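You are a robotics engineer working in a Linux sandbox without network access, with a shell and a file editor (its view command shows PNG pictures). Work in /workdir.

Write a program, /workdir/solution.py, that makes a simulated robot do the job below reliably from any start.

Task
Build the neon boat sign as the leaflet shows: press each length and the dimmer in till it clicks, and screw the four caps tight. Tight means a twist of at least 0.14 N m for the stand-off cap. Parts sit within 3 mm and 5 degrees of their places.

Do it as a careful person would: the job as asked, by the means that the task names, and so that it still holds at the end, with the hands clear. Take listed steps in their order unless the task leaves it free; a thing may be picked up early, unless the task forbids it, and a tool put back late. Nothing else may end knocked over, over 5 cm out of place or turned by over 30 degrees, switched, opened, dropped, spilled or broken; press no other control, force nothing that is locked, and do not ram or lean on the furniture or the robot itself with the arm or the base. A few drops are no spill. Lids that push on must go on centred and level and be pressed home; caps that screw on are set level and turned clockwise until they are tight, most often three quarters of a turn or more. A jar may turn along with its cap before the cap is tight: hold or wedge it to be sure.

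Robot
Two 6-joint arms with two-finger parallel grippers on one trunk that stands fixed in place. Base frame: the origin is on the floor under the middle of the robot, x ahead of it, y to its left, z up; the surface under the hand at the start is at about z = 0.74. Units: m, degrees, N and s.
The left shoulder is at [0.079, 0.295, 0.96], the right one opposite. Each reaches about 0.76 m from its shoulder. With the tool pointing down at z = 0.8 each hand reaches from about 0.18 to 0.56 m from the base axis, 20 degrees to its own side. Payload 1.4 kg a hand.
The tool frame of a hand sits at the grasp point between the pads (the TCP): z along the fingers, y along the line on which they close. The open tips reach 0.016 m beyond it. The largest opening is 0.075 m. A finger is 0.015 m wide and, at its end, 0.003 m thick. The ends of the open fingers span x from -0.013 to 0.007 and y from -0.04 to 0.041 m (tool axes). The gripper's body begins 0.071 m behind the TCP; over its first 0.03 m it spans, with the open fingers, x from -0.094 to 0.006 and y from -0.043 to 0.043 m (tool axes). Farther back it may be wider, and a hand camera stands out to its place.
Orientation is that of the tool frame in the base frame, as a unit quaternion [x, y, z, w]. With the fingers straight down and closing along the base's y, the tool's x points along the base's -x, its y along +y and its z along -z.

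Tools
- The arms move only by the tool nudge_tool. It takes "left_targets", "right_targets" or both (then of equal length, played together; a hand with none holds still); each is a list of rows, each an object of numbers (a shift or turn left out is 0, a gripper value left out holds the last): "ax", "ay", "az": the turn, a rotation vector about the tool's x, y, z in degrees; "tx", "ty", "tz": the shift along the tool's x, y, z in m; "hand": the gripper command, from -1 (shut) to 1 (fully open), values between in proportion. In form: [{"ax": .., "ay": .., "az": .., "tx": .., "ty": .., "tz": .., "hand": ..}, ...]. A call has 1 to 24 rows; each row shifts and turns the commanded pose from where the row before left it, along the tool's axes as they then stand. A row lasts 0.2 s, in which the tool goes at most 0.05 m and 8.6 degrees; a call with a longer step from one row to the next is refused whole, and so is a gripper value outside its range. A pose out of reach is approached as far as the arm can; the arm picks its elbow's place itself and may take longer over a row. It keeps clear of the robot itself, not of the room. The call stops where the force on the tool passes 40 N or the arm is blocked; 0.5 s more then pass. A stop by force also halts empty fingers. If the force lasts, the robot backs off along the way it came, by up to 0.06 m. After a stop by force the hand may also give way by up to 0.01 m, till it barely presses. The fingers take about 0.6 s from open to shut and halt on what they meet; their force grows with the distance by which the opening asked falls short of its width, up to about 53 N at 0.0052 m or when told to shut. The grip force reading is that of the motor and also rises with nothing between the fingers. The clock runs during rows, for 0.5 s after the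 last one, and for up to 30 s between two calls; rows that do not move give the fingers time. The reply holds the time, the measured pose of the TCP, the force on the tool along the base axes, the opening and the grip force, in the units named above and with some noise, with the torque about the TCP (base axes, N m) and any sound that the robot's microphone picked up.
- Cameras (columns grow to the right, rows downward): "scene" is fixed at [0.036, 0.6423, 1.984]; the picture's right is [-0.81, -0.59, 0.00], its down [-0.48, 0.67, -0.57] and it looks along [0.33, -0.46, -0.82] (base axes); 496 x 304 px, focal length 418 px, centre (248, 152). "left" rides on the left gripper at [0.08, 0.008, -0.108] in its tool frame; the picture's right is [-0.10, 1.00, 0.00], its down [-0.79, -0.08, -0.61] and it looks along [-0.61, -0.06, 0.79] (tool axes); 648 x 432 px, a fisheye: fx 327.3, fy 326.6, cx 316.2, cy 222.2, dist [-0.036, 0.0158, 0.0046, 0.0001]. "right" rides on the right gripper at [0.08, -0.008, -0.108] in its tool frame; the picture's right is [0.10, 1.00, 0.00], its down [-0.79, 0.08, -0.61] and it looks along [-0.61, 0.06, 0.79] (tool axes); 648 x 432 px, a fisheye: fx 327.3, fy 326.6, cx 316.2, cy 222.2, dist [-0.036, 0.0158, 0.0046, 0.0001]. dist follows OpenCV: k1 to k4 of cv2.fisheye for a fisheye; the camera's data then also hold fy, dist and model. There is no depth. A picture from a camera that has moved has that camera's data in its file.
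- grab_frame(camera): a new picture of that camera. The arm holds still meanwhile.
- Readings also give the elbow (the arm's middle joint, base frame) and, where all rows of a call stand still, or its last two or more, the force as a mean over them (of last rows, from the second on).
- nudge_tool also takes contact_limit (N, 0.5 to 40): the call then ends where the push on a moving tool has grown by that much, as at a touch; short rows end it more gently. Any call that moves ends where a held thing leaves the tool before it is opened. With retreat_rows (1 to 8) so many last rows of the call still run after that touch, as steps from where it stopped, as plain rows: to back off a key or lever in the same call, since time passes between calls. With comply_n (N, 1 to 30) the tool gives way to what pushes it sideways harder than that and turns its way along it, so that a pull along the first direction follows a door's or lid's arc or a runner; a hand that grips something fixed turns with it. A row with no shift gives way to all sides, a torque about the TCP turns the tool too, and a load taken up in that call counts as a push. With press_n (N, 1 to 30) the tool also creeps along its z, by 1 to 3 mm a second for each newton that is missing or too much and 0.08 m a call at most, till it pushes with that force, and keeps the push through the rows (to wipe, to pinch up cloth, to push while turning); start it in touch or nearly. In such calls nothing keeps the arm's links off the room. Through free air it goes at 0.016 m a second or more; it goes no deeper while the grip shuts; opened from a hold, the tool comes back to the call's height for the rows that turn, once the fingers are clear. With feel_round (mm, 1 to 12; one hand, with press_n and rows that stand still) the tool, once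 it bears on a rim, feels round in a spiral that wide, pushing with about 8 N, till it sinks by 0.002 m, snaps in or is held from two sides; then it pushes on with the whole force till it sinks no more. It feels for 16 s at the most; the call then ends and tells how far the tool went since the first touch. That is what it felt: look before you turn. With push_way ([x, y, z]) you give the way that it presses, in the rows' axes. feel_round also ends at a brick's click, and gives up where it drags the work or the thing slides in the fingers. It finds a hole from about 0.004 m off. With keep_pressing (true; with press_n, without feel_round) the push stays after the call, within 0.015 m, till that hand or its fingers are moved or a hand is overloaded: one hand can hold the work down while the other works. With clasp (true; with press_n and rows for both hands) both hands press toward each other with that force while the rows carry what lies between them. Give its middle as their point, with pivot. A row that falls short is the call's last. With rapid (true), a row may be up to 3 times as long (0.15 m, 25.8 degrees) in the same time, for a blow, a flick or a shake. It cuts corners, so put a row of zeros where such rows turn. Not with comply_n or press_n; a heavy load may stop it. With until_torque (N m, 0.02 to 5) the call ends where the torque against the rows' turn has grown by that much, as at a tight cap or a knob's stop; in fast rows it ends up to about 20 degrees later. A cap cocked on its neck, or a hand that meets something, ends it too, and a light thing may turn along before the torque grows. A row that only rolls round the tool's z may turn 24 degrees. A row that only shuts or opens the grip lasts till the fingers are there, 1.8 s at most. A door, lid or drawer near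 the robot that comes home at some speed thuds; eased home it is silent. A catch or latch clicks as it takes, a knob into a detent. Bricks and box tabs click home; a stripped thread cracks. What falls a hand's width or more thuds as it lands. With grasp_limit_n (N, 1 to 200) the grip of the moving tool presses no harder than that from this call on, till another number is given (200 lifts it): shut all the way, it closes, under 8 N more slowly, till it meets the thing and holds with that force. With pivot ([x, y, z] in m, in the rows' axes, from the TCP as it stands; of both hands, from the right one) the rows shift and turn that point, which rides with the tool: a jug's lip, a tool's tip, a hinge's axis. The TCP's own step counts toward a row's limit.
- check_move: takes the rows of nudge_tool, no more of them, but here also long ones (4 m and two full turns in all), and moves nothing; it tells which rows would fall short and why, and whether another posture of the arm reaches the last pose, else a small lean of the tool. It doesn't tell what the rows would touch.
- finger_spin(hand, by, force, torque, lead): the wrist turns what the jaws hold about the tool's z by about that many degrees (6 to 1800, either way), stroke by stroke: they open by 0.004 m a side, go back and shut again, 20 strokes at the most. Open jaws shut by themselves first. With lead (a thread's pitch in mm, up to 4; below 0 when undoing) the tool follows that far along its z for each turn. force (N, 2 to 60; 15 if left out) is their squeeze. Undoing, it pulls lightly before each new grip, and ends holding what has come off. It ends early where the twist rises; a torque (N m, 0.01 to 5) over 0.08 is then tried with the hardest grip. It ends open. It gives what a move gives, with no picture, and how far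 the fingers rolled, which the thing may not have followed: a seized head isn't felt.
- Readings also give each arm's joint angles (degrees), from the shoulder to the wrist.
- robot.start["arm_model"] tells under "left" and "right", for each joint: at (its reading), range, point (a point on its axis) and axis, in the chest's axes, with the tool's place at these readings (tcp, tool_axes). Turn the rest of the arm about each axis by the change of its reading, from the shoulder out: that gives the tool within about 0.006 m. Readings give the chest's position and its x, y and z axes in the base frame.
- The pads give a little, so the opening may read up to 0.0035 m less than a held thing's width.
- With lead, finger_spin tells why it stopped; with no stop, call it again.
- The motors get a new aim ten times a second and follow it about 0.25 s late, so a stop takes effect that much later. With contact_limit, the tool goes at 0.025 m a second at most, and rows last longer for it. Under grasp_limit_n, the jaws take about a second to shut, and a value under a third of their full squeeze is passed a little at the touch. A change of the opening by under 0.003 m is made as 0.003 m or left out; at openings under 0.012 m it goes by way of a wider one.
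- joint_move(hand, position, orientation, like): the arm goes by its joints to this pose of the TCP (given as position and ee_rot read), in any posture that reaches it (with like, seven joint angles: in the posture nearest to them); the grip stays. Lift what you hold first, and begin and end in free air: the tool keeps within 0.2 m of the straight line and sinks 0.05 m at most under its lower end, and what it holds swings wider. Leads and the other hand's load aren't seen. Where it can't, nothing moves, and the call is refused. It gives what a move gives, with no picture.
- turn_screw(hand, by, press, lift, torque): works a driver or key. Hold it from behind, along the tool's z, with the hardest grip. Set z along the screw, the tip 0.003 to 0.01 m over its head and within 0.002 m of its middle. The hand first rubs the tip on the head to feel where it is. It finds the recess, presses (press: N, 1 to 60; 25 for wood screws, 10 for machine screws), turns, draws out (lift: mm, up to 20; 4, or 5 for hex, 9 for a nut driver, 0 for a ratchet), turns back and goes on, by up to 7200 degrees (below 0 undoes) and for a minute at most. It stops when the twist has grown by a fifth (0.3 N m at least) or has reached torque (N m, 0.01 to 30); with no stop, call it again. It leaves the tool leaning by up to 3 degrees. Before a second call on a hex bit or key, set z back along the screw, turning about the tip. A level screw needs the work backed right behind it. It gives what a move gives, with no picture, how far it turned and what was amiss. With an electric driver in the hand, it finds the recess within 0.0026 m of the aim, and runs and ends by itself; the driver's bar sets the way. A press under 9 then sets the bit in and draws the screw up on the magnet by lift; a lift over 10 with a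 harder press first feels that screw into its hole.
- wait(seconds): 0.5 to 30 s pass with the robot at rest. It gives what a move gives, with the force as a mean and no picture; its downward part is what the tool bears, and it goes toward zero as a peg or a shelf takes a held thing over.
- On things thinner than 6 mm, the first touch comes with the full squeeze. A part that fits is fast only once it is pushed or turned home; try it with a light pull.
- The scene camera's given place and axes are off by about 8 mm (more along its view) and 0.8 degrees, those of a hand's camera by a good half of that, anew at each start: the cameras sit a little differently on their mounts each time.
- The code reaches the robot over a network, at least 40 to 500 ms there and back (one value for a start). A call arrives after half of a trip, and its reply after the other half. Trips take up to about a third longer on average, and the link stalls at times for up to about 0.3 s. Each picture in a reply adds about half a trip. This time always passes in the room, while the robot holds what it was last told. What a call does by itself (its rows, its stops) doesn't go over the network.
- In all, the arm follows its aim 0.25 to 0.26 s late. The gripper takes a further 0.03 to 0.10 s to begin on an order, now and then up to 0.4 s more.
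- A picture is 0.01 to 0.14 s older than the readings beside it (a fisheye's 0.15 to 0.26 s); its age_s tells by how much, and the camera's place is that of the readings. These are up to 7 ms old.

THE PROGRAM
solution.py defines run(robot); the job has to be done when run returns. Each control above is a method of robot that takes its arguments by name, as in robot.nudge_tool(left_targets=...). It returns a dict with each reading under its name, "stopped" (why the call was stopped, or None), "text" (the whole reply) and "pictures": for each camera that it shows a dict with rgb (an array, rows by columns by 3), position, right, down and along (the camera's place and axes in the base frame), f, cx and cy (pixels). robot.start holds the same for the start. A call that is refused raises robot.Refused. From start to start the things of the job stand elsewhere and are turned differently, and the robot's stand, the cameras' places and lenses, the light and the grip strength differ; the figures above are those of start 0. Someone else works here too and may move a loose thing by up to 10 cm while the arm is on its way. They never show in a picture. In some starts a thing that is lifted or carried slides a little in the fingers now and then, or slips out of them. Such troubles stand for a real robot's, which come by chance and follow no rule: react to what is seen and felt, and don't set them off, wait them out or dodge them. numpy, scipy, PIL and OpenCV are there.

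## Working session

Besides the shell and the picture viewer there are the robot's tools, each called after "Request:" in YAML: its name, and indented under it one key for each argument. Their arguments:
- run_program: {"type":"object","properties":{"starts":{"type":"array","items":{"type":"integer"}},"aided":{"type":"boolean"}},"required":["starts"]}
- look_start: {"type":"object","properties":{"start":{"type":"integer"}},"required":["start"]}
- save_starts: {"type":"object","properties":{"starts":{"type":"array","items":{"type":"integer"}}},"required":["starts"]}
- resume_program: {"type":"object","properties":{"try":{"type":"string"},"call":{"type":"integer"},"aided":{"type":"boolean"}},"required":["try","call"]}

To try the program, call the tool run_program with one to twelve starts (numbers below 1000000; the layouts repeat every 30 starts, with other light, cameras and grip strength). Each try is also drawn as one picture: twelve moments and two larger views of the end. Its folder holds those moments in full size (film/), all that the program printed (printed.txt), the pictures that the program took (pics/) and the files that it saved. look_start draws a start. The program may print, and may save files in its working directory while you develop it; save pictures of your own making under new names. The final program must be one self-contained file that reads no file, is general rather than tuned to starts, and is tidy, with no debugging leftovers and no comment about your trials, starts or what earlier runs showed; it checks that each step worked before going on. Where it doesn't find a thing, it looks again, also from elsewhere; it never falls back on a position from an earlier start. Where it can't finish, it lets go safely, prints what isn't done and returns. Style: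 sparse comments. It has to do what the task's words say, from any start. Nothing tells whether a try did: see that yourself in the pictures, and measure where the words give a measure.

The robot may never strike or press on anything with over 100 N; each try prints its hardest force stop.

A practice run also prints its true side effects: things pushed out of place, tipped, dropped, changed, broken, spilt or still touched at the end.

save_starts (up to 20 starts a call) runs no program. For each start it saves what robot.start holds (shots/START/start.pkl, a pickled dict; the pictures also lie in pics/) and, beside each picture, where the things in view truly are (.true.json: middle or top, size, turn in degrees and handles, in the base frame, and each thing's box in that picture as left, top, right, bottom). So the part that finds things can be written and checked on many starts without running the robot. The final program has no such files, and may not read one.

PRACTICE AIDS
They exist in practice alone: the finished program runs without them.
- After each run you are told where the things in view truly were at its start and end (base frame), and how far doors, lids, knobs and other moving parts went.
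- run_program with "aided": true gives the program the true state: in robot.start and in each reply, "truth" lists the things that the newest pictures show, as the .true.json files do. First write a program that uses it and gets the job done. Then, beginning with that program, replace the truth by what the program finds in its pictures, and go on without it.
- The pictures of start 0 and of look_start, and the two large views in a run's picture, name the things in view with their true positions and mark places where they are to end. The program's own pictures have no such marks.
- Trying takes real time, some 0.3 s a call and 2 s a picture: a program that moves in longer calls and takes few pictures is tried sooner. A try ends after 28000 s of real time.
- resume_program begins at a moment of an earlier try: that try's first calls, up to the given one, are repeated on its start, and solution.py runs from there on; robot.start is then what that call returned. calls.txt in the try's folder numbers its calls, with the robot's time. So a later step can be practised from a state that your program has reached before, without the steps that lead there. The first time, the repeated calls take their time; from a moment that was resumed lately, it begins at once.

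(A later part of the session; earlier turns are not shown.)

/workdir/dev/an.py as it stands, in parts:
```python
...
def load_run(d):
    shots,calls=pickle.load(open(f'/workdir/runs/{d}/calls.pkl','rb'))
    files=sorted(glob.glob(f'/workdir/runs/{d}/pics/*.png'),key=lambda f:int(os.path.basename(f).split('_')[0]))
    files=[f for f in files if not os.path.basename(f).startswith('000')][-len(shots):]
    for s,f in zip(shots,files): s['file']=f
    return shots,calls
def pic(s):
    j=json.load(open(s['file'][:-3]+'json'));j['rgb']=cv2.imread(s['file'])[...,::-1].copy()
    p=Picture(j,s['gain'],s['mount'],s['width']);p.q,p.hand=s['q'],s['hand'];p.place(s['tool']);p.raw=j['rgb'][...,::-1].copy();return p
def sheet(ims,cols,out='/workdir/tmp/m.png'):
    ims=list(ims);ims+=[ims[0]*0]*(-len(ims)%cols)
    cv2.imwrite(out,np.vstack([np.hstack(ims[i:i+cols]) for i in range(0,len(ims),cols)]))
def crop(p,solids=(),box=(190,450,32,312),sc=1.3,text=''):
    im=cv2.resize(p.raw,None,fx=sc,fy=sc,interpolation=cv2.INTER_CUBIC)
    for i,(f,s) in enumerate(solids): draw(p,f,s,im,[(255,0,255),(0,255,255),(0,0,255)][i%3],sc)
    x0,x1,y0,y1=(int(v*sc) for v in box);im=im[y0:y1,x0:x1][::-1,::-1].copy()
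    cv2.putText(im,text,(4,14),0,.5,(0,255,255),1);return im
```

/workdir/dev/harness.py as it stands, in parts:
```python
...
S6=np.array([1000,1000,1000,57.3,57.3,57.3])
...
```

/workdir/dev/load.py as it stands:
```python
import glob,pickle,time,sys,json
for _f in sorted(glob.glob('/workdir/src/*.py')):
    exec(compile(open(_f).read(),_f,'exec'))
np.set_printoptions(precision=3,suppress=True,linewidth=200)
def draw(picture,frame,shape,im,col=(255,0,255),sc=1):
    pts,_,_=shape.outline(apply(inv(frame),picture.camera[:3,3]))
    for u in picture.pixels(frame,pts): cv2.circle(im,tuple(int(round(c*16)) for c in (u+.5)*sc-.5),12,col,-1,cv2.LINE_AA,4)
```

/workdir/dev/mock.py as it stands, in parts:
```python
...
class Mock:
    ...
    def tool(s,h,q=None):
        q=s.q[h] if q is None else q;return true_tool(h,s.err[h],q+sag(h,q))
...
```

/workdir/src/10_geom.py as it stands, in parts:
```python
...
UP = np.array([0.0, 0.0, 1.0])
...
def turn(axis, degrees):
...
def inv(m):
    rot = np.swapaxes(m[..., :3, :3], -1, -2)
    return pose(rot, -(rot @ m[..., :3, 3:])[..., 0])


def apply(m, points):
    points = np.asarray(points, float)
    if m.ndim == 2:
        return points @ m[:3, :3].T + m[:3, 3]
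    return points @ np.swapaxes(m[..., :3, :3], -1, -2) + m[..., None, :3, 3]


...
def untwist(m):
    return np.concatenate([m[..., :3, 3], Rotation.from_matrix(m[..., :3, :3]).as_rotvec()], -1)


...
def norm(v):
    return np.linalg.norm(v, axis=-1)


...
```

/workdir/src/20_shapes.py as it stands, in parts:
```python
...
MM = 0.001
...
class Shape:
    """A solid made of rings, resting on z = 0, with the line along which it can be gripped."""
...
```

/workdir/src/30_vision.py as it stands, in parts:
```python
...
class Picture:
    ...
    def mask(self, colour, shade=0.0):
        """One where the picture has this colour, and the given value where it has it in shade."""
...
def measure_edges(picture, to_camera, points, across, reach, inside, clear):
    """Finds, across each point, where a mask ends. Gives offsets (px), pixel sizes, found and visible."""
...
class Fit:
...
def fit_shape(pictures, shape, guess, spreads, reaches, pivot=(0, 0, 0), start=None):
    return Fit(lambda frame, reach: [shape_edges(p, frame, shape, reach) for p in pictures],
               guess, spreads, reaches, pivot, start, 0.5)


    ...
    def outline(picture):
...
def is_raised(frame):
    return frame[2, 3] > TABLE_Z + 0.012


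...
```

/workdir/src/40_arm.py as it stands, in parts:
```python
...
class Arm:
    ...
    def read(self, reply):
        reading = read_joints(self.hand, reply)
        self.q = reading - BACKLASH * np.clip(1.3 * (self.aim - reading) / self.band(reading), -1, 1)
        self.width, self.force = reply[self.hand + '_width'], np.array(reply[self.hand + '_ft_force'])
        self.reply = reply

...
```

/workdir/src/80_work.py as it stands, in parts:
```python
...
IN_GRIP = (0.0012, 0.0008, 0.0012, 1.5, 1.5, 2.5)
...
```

```bash
cd /workdir; ls runs | tail -8; ls runs/017* | head -30; cat dev/an.py; cat tmp/v.py tmp/vz.py
```

```text
016_start3
016_start4
016_start6
017_start0
017_start2
017_start3
017_start4
017_start6
runs/017_start0:
calls.pkl
calls.txt
ck_c113.pkl
ck_c140.pkl
ck_c150.pkl
ck_c171.pkl
ck_c195.pkl
ck_c203.pkl
ck_c205.pkl
ck_c213.pkl
ck_c215.pkl
ck_c226.pkl
ck_c52.pkl
ck_c75.pkl
ck_c91.pkl
ck_survey.pkl
film
film.png
log.txt
pics
printed.txt
solution.py
start.pkl

runs/017_start2:
calls.pkl
calls.txt
ck_c135.pkl
ck_c52.pkl
exec(open('/workdir/dev/load.py').read())
import os
_src=open('/workdir/dev/harness.py').read().replace("open('log.txt','w')","sys.stdout");exec(_src)
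def load_run(d):
    shots,calls=pickle.load(open(f'/workdir/runs/{d}/calls.pkl','rb'))
    files=sorted(glob.glob(f'/workdir/runs/{d}/pics/*.png'),key=lambda f:int(os.path.basename(f).split('_')[0]))
    files=[f for f in files if not os.path.basename(f).startswith('000')][-len(shots):]
    for s,f in zip(shots,files): s['file']=f
    return shots,calls
def pic(s):
    j=json.load(open(s['file'][:-3]+'json'));j['rgb']=cv2.imread(s['file'])[...,::-1].copy()
    p=Picture(j,s['gain'],s['mount'],s['width']);p.q,p.hand=s['q'],s['hand'];p.place(s['tool']);p.raw=j['rgb'][...,::-1].copy();return p
def sheet(ims,cols,out='/workdir/tmp/m.png'):
    ims=list(ims);ims+=[ims[0]*0]*(-len(ims)%cols)
    cv2.imwrite(out,np.vstack([np.hstack(ims[i:i+cols]) for i in range(0,len(ims),cols)]))
def crop(p,solids=(),box=(190,450,32,312),sc=1.3,text=''):
    im=cv2.resize(p.raw,None,fx=sc,fy=sc,interpolation=cv2.INTER_CUBIC)
    for i,(f,s) in enumerate(solids): draw(p,f,s,im,[(255,0,255),(0,255,255),(0,0,255)][i%3],sc)
    x0,x1,y0,y1=(int(v*sc) for v in box);im=im[y0:y1,x0:x1][::-1,::-1].copy()
    cv2.putText(im,text,(4,14),0,.5,(0,255,255),1);return im
exec(open('/workdir/dev/an.py').read())
d=sys.argv[1];shots,calls=load_run(d)
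ims=[]
for n in map(int,sys.argv[2:]):
    im=cv2.imread(shots[n]['file'])[20:340,130:520][::-1,::-1].copy();cv2.putText(im,str(n),(4,14),0,.5,(0,255,255),1);ims.append(im)
sheet(ims,3)
exec(open('/workdir/dev/an.py').read())
shots,calls=load_run(sys.argv[1]);ims=[]
for n in map(int,sys.argv[2:]):
    im=cv2.imread(shots[n]['file'])[130:250,250:390][::-1,::-1];im=cv2.resize(im,None,fx=2,fy=2,interpolation=cv2.INTER_CUBIC);im=np.uint8((im/255.)**.7*255);cv2.putText(im,str(n),(4,14),0,.5,(0,255,255),1);ims.append(im)
sheet(ims,5)
```

```bash
cd /workdir; for d in runs/017*; do echo $d; grep -E "FOOT|crease|roll|touch miss|drag miss|ways|another side" $d/log.txt | cut -c1-260; done
```

```text
runs/017_start0
  ways [np.float64(2.7)]
  ways [np.float64(2.5)]
  ways [np.float64(6.4)]
  ways [np.float64(1.2), np.float64(32.6), np.float64(29.5)]
  FOOT 49 eye [  -7.06 -121.35  138.16] [np.float64(16.6), np.float64(3.9)] [([0.458, 0.213, 0.746], -102.0, 90)]
  crease 0.04
MOVE deck line left cost 0.3 roll None from [0.46 0.21 0.74] to [-0.06 -0.04] hold [ 5.48  7.76 28.  ] tilt 0 t 256.6 call 142
  ways [np.float64(36.0), np.float64(5.3), np.float64(15.0)]
  touch miss [ 0.65 -0.23  0.31] F [-2.2  0.6  5.4]
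  drag miss [ 4.31 23.94 -7.39] F [-8.7  2.9  2.1]
  ways [np.float64(0.7), np.float64(34.9), np.float64(37.7)]
  ways [np.float64(10.0)]
MOVE short gleam left cost 0.0 roll None from [0.56 0.43 0.74] to [ 0.11 -0.08] hold [ 2.13  6.87 28.98] tilt 12 t 340.3 call 195
  ways [np.float64(86.6), np.float64(2.7), np.float64(12.6)]
  touch miss [-0.53  0.27 -2.31] F [-8.7 -3.   4.4]
  drag miss [ 1.41 27.38 -8.04] F [-12.5  -4.6   0.7]
  ways [np.float64(65.7), np.float64(6.8), np.float64(20.1)]
TROUBLE the short gleam rests on another side than it seemed to 
MOVE short gleam left cost 0.1 roll None from [0.55 0.43 0.74] to [ 0.11 -0.08] hold [ 0.17  7.48 28.98] tilt 12 t 359.1 call 205
  ways [np.float64(60.4), np.float64(1.8), np.float64(11.0)]
  touch miss [-1.17  0.29 -0.87] F [-9.7 -3.1  4. ]
  drag miss [-0.41 26.93 -6.98] F [-10.7  -4.5   0.8]
  ways [np.float64(68.6), np.float64(4.8), np.float64(14.8)]
TROUBLE the short gleam rests on another side than it seemed to 
MOVE short gleam left cost 0.1 roll None from [0.55 0.43 0.74] to [ 0.11 -0.08] hold [ 0.17  7.48 28.98] tilt 12 t 378.8 call 215
  ways [np.float64(60.3), np.float64(2.4), np.float64(10.9)]
  touch miss [ 3.32  0.99 -1.15] F [-4.6 -1.   3.2]
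  drag miss [ 5.92 29.36 -4.72] F [-8.2 -4.   1. ]
  ways [np.float64(64.6), np.float64(7.8), np.float64(21.5)]
TROUBLE the short gleam rests on another side than it seemed to 
runs/017_start2
  ways [np.float64(3.7)]
  ways [np.float64(6.4)]
runs/017_start3
MOVE pennant left cost 0.0 roll None from [0.32 0.29 0.74] to [-0.03  0.11] hold [-3.65  7.27 28.  ] tilt 0 t 99.0 call 53
  ways [np.float64(61.6), np.float64(6.9), np.float64(5.0)]
  touch miss [-1.    1.33 -1.24] F [-0.6  0.4  6.9]
  drag miss [ -5.28  26.54 -13.54] F [ 2.9 -2.2  4.4]
  ways [np.float64(1.4), np.float64(29.5), np.float64(56.9)]
  ways [np.float64(1.1), np.float64(68.5), np.float64(43.0)]
  ways [np.float64(3.5)]
  ways [np.float64(7.6)]
  ways [np.float64(6.8)]
  ways [np.float64(4.3)]
  FOOT 71 eye [ -52.88 -115.38  109.26] [np.float64(16.2), np.float64(4.1)] []
  crease 0.07
MOVE long gleam left cost 0.0 roll None from [0.52 0.3  0.74] to [ 0.11 -0.05] hold [-0.87  7.39 28.98] tilt 12 t 376.3 call 221
  ways [np.float64(33.8), np.float64(4.1), np.float64(9.9)]
  touch miss [0.49 0.66 0.73] F [-5.3 -1.6  5.1]
  drag miss [-1.26 24.8  -6.96] F [-11.9  -1.1   1.8]
  ways [np.float64(100.0), np.float64(8.5), np.float64(9.0)]
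TROUBLE the long gleam rests on another side than it seemed to 
  FOOT 75 eye [ -55.5  -114.44  107.35] [np.float64(21.0), np.float64(5.1)] []
  crease 0.05
MOVE long gleam left cost 0.0 roll None from [0.52 0.3  0.74] to [ 0.11 -0.05] hold [-0.87  7.39 28.98] tilt 12 t 402.8 call 233
  ways [np.float64(35.2), np.float64(3.4), np.float64(10.0)]
  touch miss [1.05 1.52 0.15] F [-4.7 -0.3  4.8]
  drag miss [ 0.78 24.2  -6.94] F [-11.2  -0.9   0.5]
runs/017_start4
  ways [np.float64(5.8)]
  ways [np.float64(5.9)]
  ways [np.float64(7.1)]
MOVE short gleam left cost 0.0 roll None from [0.31 0.46 0.74] to [ 0.11 -0.08] hold [-0.95 10.38 28.  ] tilt 0 t 266.3 call 183
  ways [np.float64(51.5), np.float64(4.0), np.float64(2.4)]
  touch miss [-0.15  1.73 -1.29] F [-1.  -1.3  4.2]
  drag miss [ 1.77 25.39 -6.71] F [-4.6 -5.3  1.6]
  ways [np.float64(80.2), np.float64(16.1), np.float64(3.4)]
TROUBLE the short gleam rests on another side than it seemed to 
MOVE short gleam left cost 0.2 roll None from [0.31 0.47 0.74] to [ 0.11 -0.08] hold [ 3.65  7.27 28.  ] tilt 0 t 289.4 call 194
  ways [np.float64(54.6), np.float64(6.2), np.float64(5.8)]
  touch miss [ 0.62  0.74 -1.87] F [-0.5  0.8  4.2]
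  drag miss [ 0.53 24.81 -7.54] F [ 4.1  4.2 -3.3]
  ways [np.float64(75.2), np.float64(3.3), np.float64(15.0)]
TROUBLE the short gleam rests on another side than it seemed to 
MOVE short gleam left cost 0.3 roll None from [0.31 0.47 0.74] to [ 0.11 -0.08] hold [ 3.65  7.27 28.  ] tilt 0 t 312.5 call 207
  ways [np.float64(62.7), np.float64(9.0), np.float64(4.0)]
  touch miss [-0.11 -0.72 -1.89] F [-1.8 -1.1  5. ]
  drag miss [ 1.37 24.8  -7.22] F [ 4.3  3.4 -2.8]
  ways [np.float64(0.7), np.float64(80.7), np.float64(29.8)]
MOVE pennant left cost 0.1 roll None from [0.39 0.42 0.74] to [-0.03  0.11] hold [-3.65  7.27 28.  ] tilt 0 t 393.6 call 269
  ways [np.float64(59.0), np.float64(7.3), np.float64(7.3)]
  touch miss [-0.42  1.23 -2.52] F [-1.7 -0.6  5. ]
  drag miss [-2.   25.   -7.07] F [ 6.2  1.8 -3.7]
runs/017_start6
  ways [np.float64(37.8)]
  ways [np.float64(10.9)]
```

```bash
cd /workdir; sed -n '/MOVE short gleam/,$p' runs/017_start0/log.txt | grep -E "spot|close|MOVE|sound|#" | cut -c1-200; echo; sed -n '/MOVE short gleam/,$p' runs/017_start4/log.txt | grep -E "spot|close|MOVE|#" | cut -c1-200 | head -20
```

```text
MOVE short gleam left cost 0.0 roll None from [0.56 0.43 0.74] to [ 0.11 -0.08] hold [ 2.13  6.87 28.98] tilt 12 t 340.3 call 195
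  spot 66 short gleam 35 1.00 sd 1.4 [-0.66  0.66 -0.29 -0.01  0.02 -0.07]
  close 25 1.00 [-0.85 -0.23  0.31 -0.    0.01  0.15] open 0 z 0.0
MOVE short gleam left cost 1.3 seat None from [0.55 0.44 0.74] to [ 0.11 -0.08] hold [ 6.5   0.   19.19] tilt 33 t 356.0 call 203
  spot 68 short gleam 34 0.97 sd 2.6 [ -0.58 -12.12  -0.18   0.01   0.04   0.41]
MOVE short gleam left cost 0.1 roll None from [0.55 0.43 0.74] to [ 0.11 -0.08] hold [ 0.17  7.48 28.98] tilt 12 t 359.1 call 205
  spot 69 short gleam 35 1.00 sd 1.3 [ 0.77 -0.54 -0.61 -0.    0.01  0.  ]
  close 35 1.00 [-0.45 -0.01 -0.29 -0.    0.03 -0.14] open 0 z -0.9
MOVE short gleam left cost 1.6 seat None from [0.55 0.44 0.74] to [ 0.11 -0.08] hold [-19.5    0.    19.19] tilt 33 t 375.0 call 213
  spot 71 short gleam 35 1.00 sd 3.2 [ -1.18 -11.6   -0.13   0.     0.04  -0.27]
MOVE short gleam left cost 0.1 roll None from [0.55 0.43 0.74] to [ 0.11 -0.08] hold [ 0.17  7.48 28.98] tilt 12 t 378.8 call 215
  spot 72 short gleam 35 1.00 sd 1.3 [ 1.67 -0.28 -0.71 -0.01  0.02  0.2 ]
  close 35 1.00 [-0.59  0.24 -0.14 -0.    0.02 -0.09] open 0 z -0.9
MOVE short gleam left cost 3.1 seat None from [0.55 0.44 0.74] to [ 0.11 -0.08] hold [ 6.5   0.   19.19] tilt 33 t 398.8 call 226
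  spot 74 short gleam 34 0.97 sd 2.5 [ -1.23 -11.75  -0.31  -0.     0.03   0.16]

MOVE short gleam left cost 0.0 roll None from [0.31 0.46 0.74] to [ 0.11 -0.08] hold [-0.95 10.38 28.  ] tilt 0 t 266.3 call 183
  spot 59 short gleam 35 1.00 sd 0.7 [   0.09    2.06   -1.03    0.02   -0.03 -179.76]
  close 33 0.94 [-0.12 -0.63 -0.66 -0.01 -0.01  0.07] open 0 z -1.4
MOVE short gleam left cost 1.4 seat None from [0.32 0.47 0.74] to [ 0.11 -0.08] hold [-18.08   0.    19.56] tilt 24 t 284.2 call 192
  spot 61 short gleam 35 1.00 sd 2.2 [ -1.91 -10.22  -0.17   0.05  -0.01 179.91]
MOVE short gleam left cost 0.2 roll None from [0.31 0.47 0.74] to [ 0.11 -0.08] hold [ 3.65  7.27 28.  ] tilt 0 t 289.4 call 194
  spot 62 short gleam 34 0.97 sd 0.9 [  -1.41    1.64    0.15   -0.01    0.01 -179.73]
  close 21 0.95 [-0.34 -1.06  0.13  0.01 -0.01 -0.09] open 0 z -0.6
MOVE short gleam left cost 1.4 seat None from [0.31 0.45 0.74] to [ 0.11 -0.08] hold [18.08 -0.   19.56] tilt 24 t 303.6 call 202
  spot 64 short gleam 35 1.00 sd 2.2 [  1.8  -12.78  -0.2   -0.02  -0.03   0.01]
MOVE short gleam left cost 0.3 roll None from [0.31 0.47 0.74] to [ 0.11 -0.08] hold [ 3.65  7.27 28.  ] tilt 0 t 312.5 call 207
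  spot 65 short gleam 34 0.97 sd 0.9 [  -2.03    0.99    0.09   -0.01    0.01 -179.94]
  close 21 0.95 [ 0.3  -0.34  0.08  0.    0.    0.06] open 0 z -0.7
MOVE short gleam left cost 1.8 seat None from [0.31 0.45 0.74] to [ 0.11 -0.08] hold [-6.5  -0.   19.19] tilt 33 t 326.5 call 215
  spot 67 short gleam 35 1.00 sd 2.1 [4.75 0.82 0.82 0.01 0.02 0.03]
  close 35 1.00 [ 0.28 -0.85 -0.46 -0.   -0.01  0.22] open 0.033 z 0.4
  #264 nudge_tool: heard: snap
MOVE pennant left cost 0.1 roll None from [0.39 0.42 0.74] to [-0.03  0.11] hold [-3.65  7.27 28.  ] tilt 0 t 393.6 call 269
  spot 82 pennant 32 0.97 sd 0.9 [  0.37   0.85   0.23  -0.01   0.   179.28]
  close 19 0.95 [-0.14  0.31  0.27  0.01  0.   -0.39] open 0 z -0.1
```

```bash
cd /workdir; sed -n '/FOOT 71/,$p' runs/017_start3/log.txt | grep -E "spot|close|MOVE|#" | cut -c1-200; cat > tmp/vp.py <<'E'
exec(open('/workdir/dev/an.py').read())
# zoom on a colour blob: RUN colour picnums
ims=[]
for arg in sys.argv[1:]:
    d,col,*ns=arg.split(',');shots,calls=load_run(d)
    for n in map(int,ns):
        p=pic(shots[n]);m=np.uint8(p.mask(col)*p.clear)
        c,l,b,cen=cv2.connectedComponentsWithStats(m)
        k=1+np.argmin([norm(cen[i]-(316,170))+(1e3 if b[i,4]<150 else 0) for i in range(1,c)])
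        x,y=cen[k].astype(int);x=min(max(x,70),578);y=min(max(y,60),372)
        im=cv2.resize(p.raw[y-60:y+60,x-70:x+70][::-1,::-1],None,fx=2.3,fy=2.3,interpolation=cv2.INTER_CUBIC);cv2.putText(im,d[-1]+':'+str(n),(4,14),0,.5,(0,255,255),1);ims.append(im)
sheet(ims,4)
E
python3 tmp/vp.py 017_start3,yellow,71,72,74,75 017_start0,yellow,66,67,68,69 017_start4,yellow,59,61,65,67
```

```text
  spot 71 long gleam 50 0.98 sd 0.8 [-1.4  -0.17 -0.62  0.    0.01  0.03]
MOVE long gleam left cost 0.0 roll None from [0.52 0.3  0.74] to [ 0.11 -0.05] hold [-0.87  7.39 28.98] tilt 12 t 376.3 call 221
  spot 72 long gleam 51 1.00 sd 0.9 [ 1.67  0.81 -2.1  -0.01  0.03 -0.13]
  close 50 0.98 [-0.81 -0.55  0.46  0.    0.01  0.11] open 0 z -1.6
MOVE long gleam left cost 4.5 carry [ 0.25 -0.02] from [0.53 0.3  0.74] to [ 0.11 -0.05] hold [-0.55  0.   18.5 ] tilt 0 t 391.6 call 229
  spot 74 long gleam 51 1.00 sd 0.7 [  0.41 -12.19  -1.93   0.02   0.04  -0.01]
  spot 75 long gleam 50 0.98 sd 0.8 [-1.95 -0.87 -0.71 -0.    0.01  0.09]
MOVE long gleam left cost 0.0 roll None from [0.52 0.3  0.74] to [ 0.11 -0.05] hold [-0.87  7.39 28.98] tilt 12 t 402.8 call 233
  spot 76 long gleam 51 1.00 sd 0.9 [ 1.65  1.15 -1.63 -0.01  0.02  0.04]
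  close 50 0.98 [-0.51 -0.32  0.39  0.    0.02 -0.03] open 0 z -1.2
```

View /workdir/tmp/m.png

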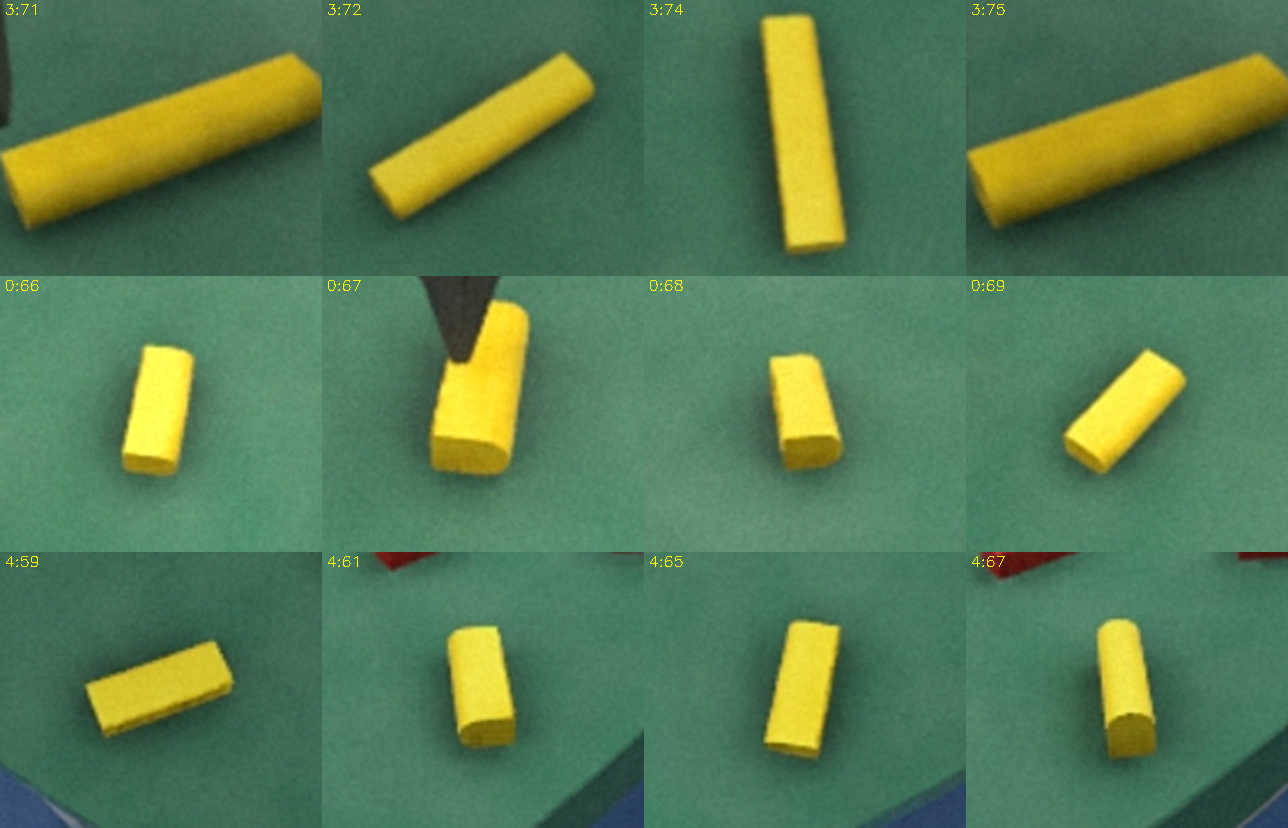

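```bash
cd /workdir; cat > tmp/c1.py <<'E'
exec(open('/workdir/dev/an.py').read())
ims=[]
for d in ('017_start2','017_start6'):
    shots,calls=load_run(d)
    ns=[n for n,s in enumerate(shots) if s.get('held')=='cap'];print(d,ns)
    for n in ns[:12]:
        s=shots[n];p=pic(s)
        im=p.raw[120:250,250:390][::-1,::-1];im=cv2.resize(im,None,fx=1.6,fy=1.6,interpolation=cv2.INTER_CUBIC);im=np.uint8((im/255.)**.7*255);cv2.putText(im,d[-1]+':%d'%n,(4,14),0,.5,(0,255,255),1);ims.append(im)
sheet(ims,6)
E
python3 tmp/c1.py; grep -E "MOVE|stroke|set |STOP|turn [0-9]|back |open |end " runs/017_start6/log.txt | cut -c1-230 | head -60
```

```text
017_start2 [26, 27, 28, 29, 30, 31, 53, 54, 55, 56, 57, 58]
017_start6 [26, 27, 28, 29, 62, 63, 64, 65, 66, 67]
MOVE cap right cost 1.3 seat None from [ 0.4  -0.21  0.74] to [-0.16 -0.12] hold [-3.99 -0.85 19.56] tilt 24 t 83.7 call 52
  close 32 0.67 [-0.76  0.98 -0.09 -0.   -0.04 -0.  ] open 0.046 z -0.8
  stroke 127.5 tilt 23
   set 29 at [-0.17 -0.16 -0.03] yaw -0.5 lead [-0.18  1.73  0.52 -0.13 -0.84  0.55] lagz -0.85 F [ -9.4 -12.    1.8] M [0.27, -0.28, 0.06] w 23.7 [([0.455, 0.001, 0.758], -90.0, 0, {'foot_top_z': [0.74, 0.776]})] t 117.5
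   turn 0 30 at [-0.    0.22 -0.26] yaw -127.2 lead [ 0.57  1.96 -0.15 -0.03 -1.    1.11] lagz -0.64 F [ -5.1 -13.1   1.9] M [0.07, 0.02, 0.1] w 23.7 [([0.455, 0.001, 0.758], -90.0, 0, {'foot_top_z': [0.74, 0.776]})] t 127.0
   open 31 at [-0.62 -0.5  -0.45] yaw -127.2 lead [-0.01 -0.26 -0.05 -0.08  0.12 -0.01] lagz 0.03 F [-0.9 -3.6 -0.5] M [-0.01, 0.05, 0.0] w 35.8 [([0.455, 0.001, 0.758], -90.0, 0, {'foot_top_z': [0.74, 0.776]})] t 128.5
   back 32 at [-0.48  0.84  1.83] yaw 0.1 lead [-0.53 -2.58  0.35  0.9   0.75 -0.99] lagz 0.53 F [-0.6 -0.7 -3.2] M [0.07, -0.1, -0.06] w 35.8 [([0.455, 0.001, 0.758], -90.0, 0, {'foot_top_z': [0.74, 0.776]})] t 136.8
   turn 1 33 at [0.   0.76 1.97] yaw -127.2 lead [ 0.6   1.8   0.16 -0.25 -1.17  1.11] lagz -0.65 F [ -5.2 -12.6   2.3] M [0.11, 0.05, 0.12] w 23.7 [([0.455, 0.001, 0.758], -90.0, 0, {'foot_top_z': [0.74, 0.776]})] t 147.6
   open 34 at [-1.18  0.32  1.9 ] yaw -127.4 lead [ 0.03 -0.17 -0.19 -0.09  0.1  -0.11] lagz 0.16 F [-1.  -1.1 -1.4] M [0.0, -0.02, -0.02] w 35.8 [([0.455, 0.001, 0.758], -90.0, 0, {'foot_top_z': [0.74, 0.776]})] t 149.1
   back 35 at [-0.22  1.73 -3.73] yaw -0.9 lead [-0.61  1.09  0.52  0.55  0.67  0.77] lagz -1.27 F [-5.6 -7.6  1. ] M [0.0, -0.12, 0.02] w 35.8 [([0.455, 0.001, 0.758], -90.0, 0, {'foot_top_z': [0.74, 0.776]})] t 157.7
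   turn 2 36 at [-0.43  1.16 -4.09] yaw -127.2 lead [ 0.61  2.22 -0.72  0.36 -1.19  1.11] lagz -0.64 F [ -5.6 -13.6   1.9] M [0.25, 0.08, 0.12] w 24.3 [([0.455, 0.001, 0.758], -90.0, 0, {'foot_top_z': [0.74, 0.776]})] t 167.8
   open 37 at [-3.81  2.04 -3.74] yaw -127.3 lead [-0.05 -0.2  -0.04 -0.74  0.58  0.01] lagz 0.06 F [-0.2  0.5  1.6] M [0.05, -0.02, -0.01] w 36.2 [([0.455, 0.001, 0.758], -90.0, 0, {'foot_top_z': [0.74, 0.776]})] t 169.3
   back 38 at [ 0.64 -2.17  1.56] yaw 0.2 lead [-0.56 -2.95 -0.38  0.92  0.85 -0.8 ] lagz 0.36 F [ 0.2  0.7 -3.8] M [0.06, -0.11, -0.04] w 36.2 [([0.455, 0.001, 0.758], -90.0, 0, {'foot_top_z': [0.74, 0.776]})] t 176.7
   turn 3 39 at [ 0.19  0.98 -0.4 ] yaw -127.3 lead [ 0.56  2.04 -0.44  0.27 -1.15  0.97] lagz -0.55 F [ -5.6 -13.    1.7] M [0.08, -0.01, 0.07] w 24.3 [([0.454, 0.001, 0.758], -89.0, 0, {'foot_top_z': [0.74, 0.776]})] t 187.7
   open 40 at [-0.14  0.83 -0.21] yaw -127.3 lead [-0.08 -0.19 -0.1  -0.09  0.14  0.02] lagz -0.07 F [0.4 1.4 1.2] M [-0.01, 0.01, -0.02] w 36.2 [([0.454, 0.001, 0.758], -89.0, 0, {'foot_top_z': [0.74, 0.776]})] t 189.3
   back 41 at [-2.83  4.78 -3.6 ] yaw -0.4 lead [-0.55  1.58 -0.67  1.2   0.54  0.76] lagz -1.23 F [-8.2 -9.9  0.7] M [0.06, -0.13, 0.04] w 36.2 [([0.454, 0.001, 0.758], -89.0, 0, {'foot_top_z': [0.74, 0.776]})] t 197.8
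   turn 4 42 at [ 0.04  2.67 -3.95] yaw -127.2 lead [ 0.48  2.04 -0.47 -0.01 -1.24  0.98] lagz -0.65 F [ -6.  -13.    2.2] M [0.2, -0.03, 0.08] w 24.3 [([0.454, 0.0, 0.758], -89.0, 0, {'foot_top_z': [0.74, 0.776]})] t 209.4
   open 43 at [ 2.77 -1.4   0.14] yaw -127.3 lead [-0.04 -0.29  0.91 -0.02  0.09 -0.09] lagz 0.05 F [ 0.4 -1.  -0.7] M [0.02, 0.0, 0.01] w 36.2 [([0.454, 0.0, 0.758], -89.0, 0, {'foot_top_z': [0.74, 0.776]})] t 210.7
   back 44 at [ 0.3  -0.55  0.38] yaw 0.1 lead [-0.56  1.14 -0.05  0.57  1.08 -0.47] lagz -0.02 F [ -7.4 -10.2  -0.2] M [0.07, -0.1, -0.01] w 36.2 [([0.454, 0.0, 0.758], -89.0, 0, {'foot_top_z': [0.74, 0.776]})] t 217.8
   turn 5 45 at [-0.37  0.9  -0.11] yaw -126.8 lead [ 0.58  2.74 -1.91  1.45 -1.15  1.5 ] lagz -1.04 F [-3.1 -8.6  1.8] M [-0.03, 0.11, 0.12] w 23.7 [([0.454, 0.0, 0.758], -89.0, 0, {'foot_top_z': [0.74, 0.776]})] t 228.2
   open 46 at [-4.34  3.31 -3.95] yaw -126.9 lead [ 0.04 -0.19 -0.96  0.03  0.11  0.04] lagz 0.05 F [ 0.1  2.6 -0.2] M [-0.04, -0.06, 0.01] w 35.8 [([0.454, 0.0, 0.758], -89.0, 0, {'foot_top_z': [0.74, 0.776]})] t 229.7
   back 47 at [-0.92 -0.36  1.52] yaw -0.0 lead [-0.51 -2.89 -0.65  1.09  1.27 -0.84] lagz 0.52 F [-0.5  1.2 -3.9] M [0.03, -0.12, -0.09] w 35.8 [([0.454, 0.0, 0.758], -89.0, 0, {'foot_top_z': [0.74, 0.776]})] t 237.1
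   turn 6 48 at [-0.03  0.35  0.74] yaw -127.1 lead [ 0.56  2.14 -0.68  0.58 -1.05  1.2 ] lagz -0.75 F [-1.4 -6.5  4.3] M [0.17, 0.05, 0.11] w 23.7 [([0.453, 0.0, 0.758], -89.0, 0, {'foot_top_z': [0.74, 0.776]})] t 246.8
   open 49 at [-2.21  0.51 -0.19] yaw -127.5 lead [ 0.07 -0.18 -0.36 -0.08  0.08 -0.19] lagz 0.27 F [ 2.5  4.6 -0.2] M [-0.07, -0.01, 0.03] w 35.8 [([0.453, 0.0, 0.758], -89.0, 0, {'foot_top_z': [0.74, 0.776]})] t 248.3
   back 50 at [-1.56  4.32 -2.99] yaw -0.1 lead [-0.5  -2.08 -0.24 -0.97  0.84  0.66] lagz -0.89 F [ 4.2  6.1 -2.3] M [-0.13, -0.03, 0.04] w 35.8 [([0.453, 0.0, 0.758], -89.0, 0, {'foot_top_z': [0.74, 0.776]})] t 256.9
   turn 7 51 at [-0.41  0.86 -3.74] yaw -127.2 lead [ 0.58  2.48 -1.4   0.99 -1.09  1.12] lagz -0.67 F [ -5.3 -12.6   1.5] M [0.2, 0.05, 0.12] w 24.0 [([0.453, 0.0, 0.758], -89.0, 0, {'foot_top_z': [0.74, 0.776]})] t 267.7
   open 52 at [-2.34  0.11 -3.75] yaw -127.5 lead [ 0.11 -0.03 -0.46  0.14  0.1  -0.08] lagz 0.21 F [ 5.3 12.5  2.4] M [-0.17, 0.05, -0.03] w 36.2 [([0.453, 0.0, 0.758], -89.0, 0, {'foot_top_z': [0.74, 0.776]})] t 269.1
   back 53 at [ 0.88 -0.38  7.8 ] yaw -0.5 lead [-0.53  3.04 -1.81  1.15  1.17  0.66] lagz -1.00 F [-0.5  0.8  2.9] M [-0.08, -0.05, 0.04] w 36.2 [([0.453, 0.0, 0.758], -89.0, 0, {'foot_top_z': [0.74, 0.776]})] t 278.0
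   STOP 54 at [-0.17  0.79  1.35] yaw -77.8 lead [0. 0. 0. 0. 0. 0.] lagz 0.00 F [-0.7  0.1 -0.1] M [-0.05, -0.01, -0.13] w 23.7 [([0.453, 0.0, 0.758], -89.0, 0, {'foot_top_z': [0.74, 0.776]})] t 284.8
   open 55 at [-0.25  0.68  1.49] yaw -77.8 lead [-0.14 -0.2  -0.02 -0.09  0.07 -0.01] lagz -0.10 F [ 0.6  2.9 -0.1] M [-0.01, 0.01, -0.01] w 35.8 [([0.453, 0.0, 0.758], -89.0, 0, {'foot_top_z': [0.74, 0.776]})] t 287.2
   back 56 at [-1.03  1.46 -0.39] yaw -0.1 lead [-0.54 -1.42  0.48 -1.18  1.19 -1.  ] lagz 0.62 F [6.1 9.3 0.2] M [-0.18, 0.03, -0.06] w 35.8 [([0.453, 0.0, 0.758], -89.0, 0, {'foot_top_z': [0.74, 0.776]})] t 294.3
   STOP 57 at [-0.81 -0.02 -1.04] yaw -18.2 lead [0. 0. 0. 0. 0. 0.] lagz 0.00 F [-3.8 -4.5  0.6] M [0.03, -0.01, -0.24] w 23.7 [([0.453, 0.0, 0.758], -89.0, 0, {'foot_top_z': [0.74, 0.776]})] t 298.5
   open 58 at [-0.87 -0.   -0.97] yaw -18.3 lead [-0.04 -0.25  0.05 -0.17 -0.02  0.01] lagz -0.05 F [ 0.1 -0.6  0.3] M [-0.01, 0.02, 0.03] w 35.8 [([0.453, 0.0, 0.758], -89.0, 0, {'foot_top_z': [0.74, 0.776]})] t 300.8
   end 59 at [-1.55 -0.33 41.53] yaw -18.4 lead [ 0.1  -1.99 -1.87  1.78  0.03 -0.  ] lagz 0.16 F [-0.6 -1.  -3. ] M [0.09, -0.07, 0.0] w 35.8 [([0.453, 0.0, 0.758], -89.0, 0, {'foot_top_z': [0.74, 0.776]})] t 305.3
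MOVE cap right cost 1.1 seat None from [ 0.47 -0.23  0.74] to [ 0.16 -0.12] hold [-0.55  0.   18.5 ] tilt 0 t 305.3 call 158
  close 36 0.75 [ 0.11  0.59 -0.08  0.02 -0.03 -0.  ] open 0.046 z -0.1
  stroke 135.0 tilt 19
   set 67 at [ 5.41 -3.08 13.93] yaw 1.7 lead [-1.23  3.71  0.17 -0.33  1.64 -0.28] lagz -0.96 F [-8.4  0.  15.3] M [0.16, 0.24, -0.12] w 23.7 [([0.453, 0.0, 0.758], -89.0, 0, {'foot_top_z': [0.74, 0.776]})] t 337.8
   turn 0 68 at [-8.8  -3.85  9.02] yaw -134.7 lead [ 0.06 -1.6   0.32 -0.42  2.77  1.25] lagz -2.29 F [ 8.2  1.3 -2.9] M [-0.11, 0.08, 0.09] w 24.0 [([0.453, 0.0, 0.758], -89.0, 0, {'foot_top_z': [0.74, 0.776]})] t 349.3
   open 69 at [-11.52  -1.75  10.54] yaw -134.5 lead [ 0.12 -0.16 -0.16 -0.73  0.33  0.16] lagz -0.16 F [ 3.2  1.8 -0.6] M [-0.09, 0.1, 0.01] w 35.8 [([0.453, 0.0, 0.758], -89.0, 0, {'foot_top_z': [0.74, 0.776]})] t 350.8
   back 70 at [ 8.94 -6.2  10.  ] yaw 1.0 lead [-1.6   2.66  0.48  2.51  2.41  0.89] lagz -2.37 F [-4.3  2.4  8.3] M [0.07, 0.08, 0.0] w 35.8 [([0.453, 0.0, 0.758], -89.0, 0, {'foot_top_z': [0.74, 0.776]})] t 359.8
   turn 1 71 at [-1.5   1.34  3.16] yaw -135.1 lead [-0.59 -1.98  0.57 -1.4   1.19  0.82] lagz -1.83 F [ 7.   3.2 -2.5] M [-0.1, 0.1, 0.07] w 0.0 [([0.454, 0.0, 0.758], -89.0, 0, {'foot_top_z': [0.74, 0.776]})] t 371.0
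   open 72 at [-14.35  10.44  10.6 ] yaw -134.5 lead [ 0.77 -0.13 -0.19 -3.33  1.76  0.68] lagz -0.67 F [-1.5 -2.4  0.7] M [-0.08, 0.02, 0.01] w 35.8 [([0.454, 0.0, 0.758], -89.0, 0, {'foot_top_z': [0.74, 0.776]})] t 372.5
   back 73 at [ -5.04 -16.01  16.16] yaw 0.2 lead [ 0.79 -0.35  0.4   3.43  8.1   1.4 ] lagz 0.08 F [ 5.1 -1.3  0. ] M [0.02, -0.27, -0.01] w 35.5 [([0.454, 0.0, 0.758], -89.0, 0, {'foot_top_z': [0.74, 0.776]})] t 384.1
   turn 2 74 at [ 0.25  1.21 12.53] yaw -134.9 lead [-0.87 -2.06  0.77 -1.45  1.21  0.69] lagz -2.01 F [ 6.8  3.3 -2.4] M [-0.11, 0.11, 0.1] w 0.0 [([0.454, 0.0, 0.758], -89.0, 0, {'foot_top_z': [0.74, 0.776]})] t 396.1
   open 75 at [ 0.    1.41 12.22] yaw -135.1 lead [ 0.04 -0.19 -0.25  0.02 -0.13  0.01] lagz 0.10 F [ 0.2 -1.1 -1.3] M [0.02, 0.02, 0.0] w 35.8 [([0.454, 0.0, 0.758], -89.0, 0, {'foot_top_z': [0.74, 0.776]})] t 397.6
   back 76 at [ 9.93 -4.91  9.97] yaw 0.9 lead [-1.81  2.73  0.77  2.29  2.18  0.76] lagz -2.51 F [-4.1  1.7  9.4] M [0.08, 0.11, -0.03] w 35.8 [([0.454, 0.0, 0.758], -89.0, 0, {'foot_top_z': [0.74, 0.776]})] t 406.5
   turn 3 77 at [-1.14  0.44  5.99] yaw -134.8 lead [-0.76 -2.1   0.96 -1.63  1.45  0.84] lagz -2.14 F [ 6.7  2.9 -2.1] M [-0.03, 0.12, 0.05] w 0.0 [([0.454, 0.0, 0.758], -89.0, 0, {'foot_top_z': [0.74, 0.776]})] t 418.6
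   open 78 at [-14.15   8.76  13.03] yaw -134.1 lead [ 0.76 -0.22 -0.08 -3.25  1.88  0.67] lagz -0.73 F [-0.8 -2.9  1.6] M [0.01, 0.04, -0.02] w 35.8 [([0.454, 0.0, 0.758], -89.0, 0, {'foot_top_z': [0.74, 0.776]})] t 420.1
   back 79 at [ -1.87 -15.3   16.25] yaw 0.4 lead [0.5  2.29 0.94 2.72 6.11 1.9 ] lagz -1.00 F [ 1.6 -4.2  6.4] M [0.02, -0.08, 0.06] w 35.5 [([0.454, 0.0, 0.758], -89.0, 0, {'foot_top_z': [0.74, 0.776]})] t 431.2
   turn 4 80 at [-0.32  0.32 12.87] yaw -135.0 lead [-0.74 -2.15  0.92 -1.42  1.2   0.78] lagz -1.95 F [ 6.8  3.  -3. ] M [-0.09, 0.08, 0.09] w 0.0 [([0.454, 0.0, 0.758], -89.0, 0, {'foot_top_z': [0.74, 0.776]})] t 443.1
   open 81 at [-0.78  0.11 12.82] yaw -135.2 lead [ 0.09 -0.25 -0.09 -0.09 -0.08  0.01] lagz 0.12 F [ 1.9  0.8 -1.2] M [-0.01, 0.01, 0.0] w 35.8 [([0.454, 0.0, 0.758], -89.0, 0, {'foot_top_z': [0.74, 0.776]})] t 444.6
   end 82 at [ 3.71 -6.65 52.73] yaw -134.9 lead [ 0.77 -2.12 -0.7   1.7   0.26 -0.65] lagz 1.24 F [ 1.4  0.  -3. ] M [0.01, -0.11, -0.07] w 35.8 [([0.454, 0.0, 0.758], -89.0, 0, {'foot_top_z': [0.74, 0.776]})] t 449.0
```

View /workdir/tmp/m.png

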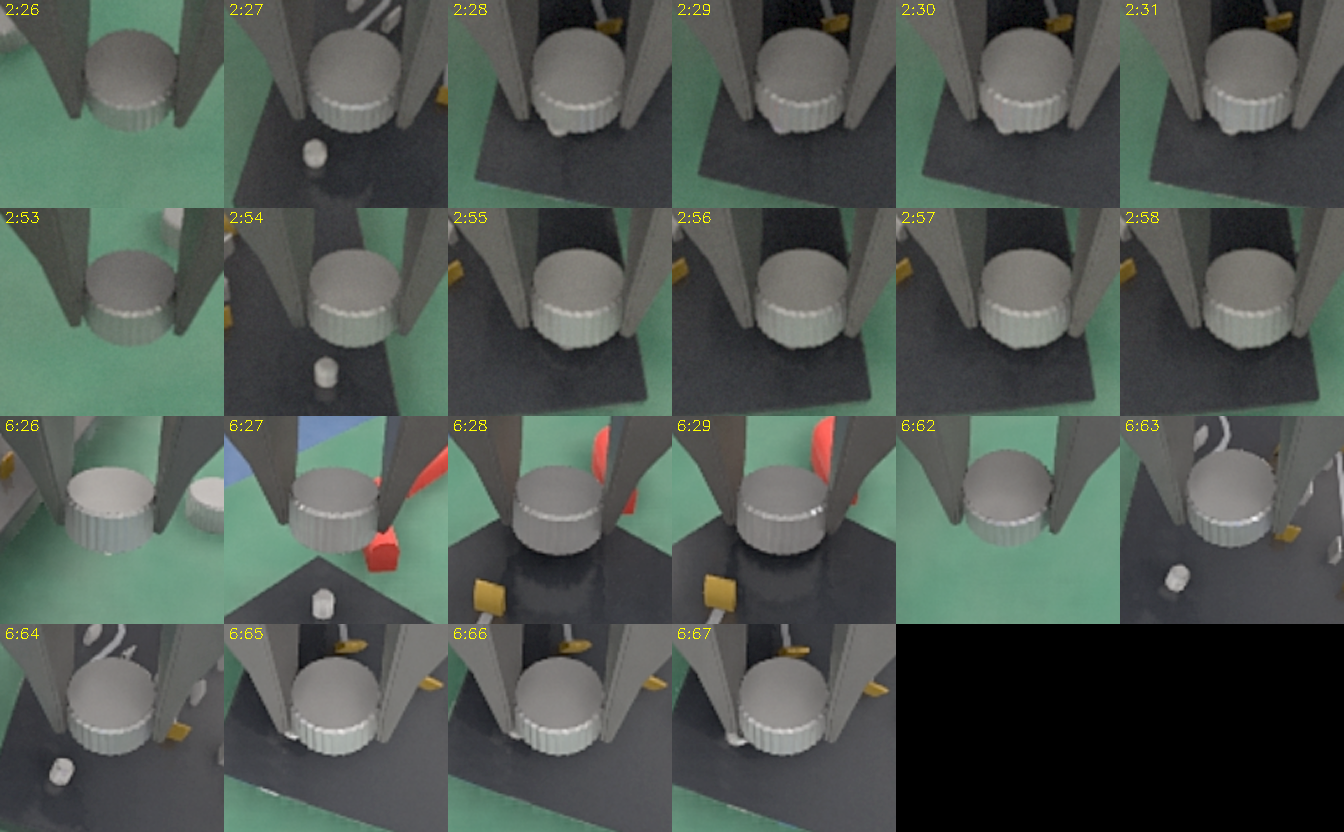

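```bash
cd /workdir; cp -r src tmp/src_017; cat dev/load.py dev/sub.py; cat > tmp/c2.py <<'E'
exec(open('/workdir/dev/an.py').read())
import importlib
def cap_shape(r=12.4,h=12.3,c=0.7):
    prof=np.array([(r-c*.5,0),(r,c*.5),(r,h-c),(r-c,h)])*MM
    ring=turn(2,np.arange(0,360,7.5))@(1,0,0)
    return Shape('cap','steel',np.array([ring*a+b*UP for a,b in prof]),np.zeros((1,3)),0.025)
_mask=Picture.mask
def mask(self,colour,shade=0.0):
    if colour=='steel' and shade:
        return np.float32(((0.35-self.hsv[...,1])/0.15).clip(0,1)*((self.hsv[...,2]-35)/70).clip(0,1))
    return _mask(self,colour,shade)
Picture.mask=mask
def shape_edges(picture, frame, shape, reach, clear=None, trust=1.0):
    to_camera = inv(picture.camera) @ frame
    points, across, _ = shape.outline(inv(to_camera)[:3, 3])
    clear = picture.clear if clear is None else clear
    shade = 0.45 if is_raised(frame) else 0.7
    found = measure_edges(picture, to_camera, points, across, reach, picture.mask(shape.colour, shade), clear)
    return points, across, *found, np.full(len(points), trust)
if __name__=='__main__' and len(sys.argv)==1:
  cap=cap_shape();ims=[]
  for d,firsts in (('017_start2',{26:26,53:53}),('017_start6',{26:26,62:62})):
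    shots,calls=load_run(d);first=None
    for n in [n for n,s in enumerate(shots) if s.get('held')=='cap']:
        s=shots[n];p=pic(s)
        if n in firsts: first=s['first']
        g=p.tool@inv(first)
        f=fit_shape([p],cap,g,IN_GRIP,(10,6,4,3,3),apply(first,(0,0,.012)))
        print(d,n,f.count,f.visible,'%.2f mis %.2f swell %.2f'%(f.share,f.misfit,f.swell),untwist(inv(g)@f.pose)*S6)
        ims.append(crop(p,[(f.pose,cap)],(250,390,120,250),1.6,'%d'%n))
  sheet(ims,6)
E
python3 tmp/c2.py
```

```text
import glob,pickle,time,sys,json
for _f in sorted(glob.glob('/workdir/src/*.py')):
    exec(compile(open(_f).read(),_f,'exec'))
np.set_printoptions(precision=3,suppress=True,linewidth=200)
def draw(picture,frame,shape,im,col=(255,0,255),sc=1):
    pts,_,_=shape.outline(apply(inv(frame),picture.camera[:3,3]))
    for u in picture.pixels(frame,pts): cv2.circle(im,tuple(int(round(c*16)) for c in (u+.5)*sc-.5),12,col,-1,cv2.LINE_AA,4)
def sub(f,*pairs):
    s=open(f).read()
    for a,b in zip(pairs[::2],pairs[1::2]):
        assert s.count(a)==1,(f,a,s.count(a));s=s.replace(a,b)
    open(f,'w').write(s)
017_start2 26 0 0 0.00 mis 4.00 swell 0.00 [0. 0. 0. 0. 0. 0.]
017_start2 27 0 0 0.00 mis 4.00 swell 0.00 [0. 0. 0. 0. 0. 0.]
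017_start2 28 0 0 0.00 mis 4.00 swell 0.00 [-0.  0.  0.  0.  0.  0.]
017_start2 29 0 0 0.00 mis 4.00 swell 0.00 [ 0. -0.  0.  0.  0.  0.]
017_start2 30 0 0 0.00 mis 4.00 swell 0.00 [-0.  0. -0.  0.  0.  0.]
017_start2 31 0 0 0.00 mis 4.00 swell 0.00 [0. 0. 0. 0. 0. 0.]
017_start2 53 10 11 0.91 mis 0.39 swell 0.06 [ 0.57 -0.07  0.68 -0.04 -0.14 -0.01]
017_start2 54 11 11 1.00 mis 0.02 swell 0.07 [ 0.6   0.02  0.68 -0.   -0.14  0.01]
017_start2 55 11 11 1.00 mis 0.00 swell 0.07 [ 0.62 -0.09  0.75 -0.04 -0.13 -0.01]
017_start2 56 11 11 1.00 mis 0.01 swell 0.07 [ 0.6  -0.12  0.74 -0.06 -0.13 -0.01]
017_start2 57 11 11 1.00 mis 0.01 swell 0.08 [ 0.6  -0.12  0.75 -0.06 -0.12 -0.01]
017_start2 58 11 11 1.00 mis 0.01 swell 0.07 [ 0.61 -0.11  0.75 -0.05 -0.14 -0.02]
017_start6 26 18 24 0.75 mis 1.00 swell 0.10 [-0.27  0.23 -0.05  0.23 -0.18  0.06]
017_start6 27 23 25 0.92 mis 0.36 swell 0.14 [-0.34  0.2  -0.02  0.02 -0.14  0.02]
017_start6 28 23 24 0.96 mis 0.27 swell 0.61 [-0.59  0.16  0.27  0.42 -1.04  0.02]
017_start6 29 24 24 1.00 mis 0.04 swell 0.56 [-0.49  0.14  0.3   0.31 -1.01  0.03]
017_start6 62 0 0 0.00 mis 4.00 swell 0.00 [0. 0. 0. 0. 0. 0.]
017_start6 63 0 0 0.00 mis 4.00 swell 0.00 [0. 0. 0. 0. 0. 0.]
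017_start6 64 0 0 0.00 mis 4.00 swell 0.00 [0. 0. 0. 0. 0. 0.]
017_start6 65 0 0 0.00 mis 4.00 swell 0.00 [0. 0. 0. 0. 0. 0.]
017_start6 66 0 0 0.00 mis 4.00 swell 0.00 [0. 0. 0. 0. 0. 0.]
017_start6 67 0 0 0.00 mis 4.00 swell 0.00 [0. 0. 0. 0. 0. 0.]
```

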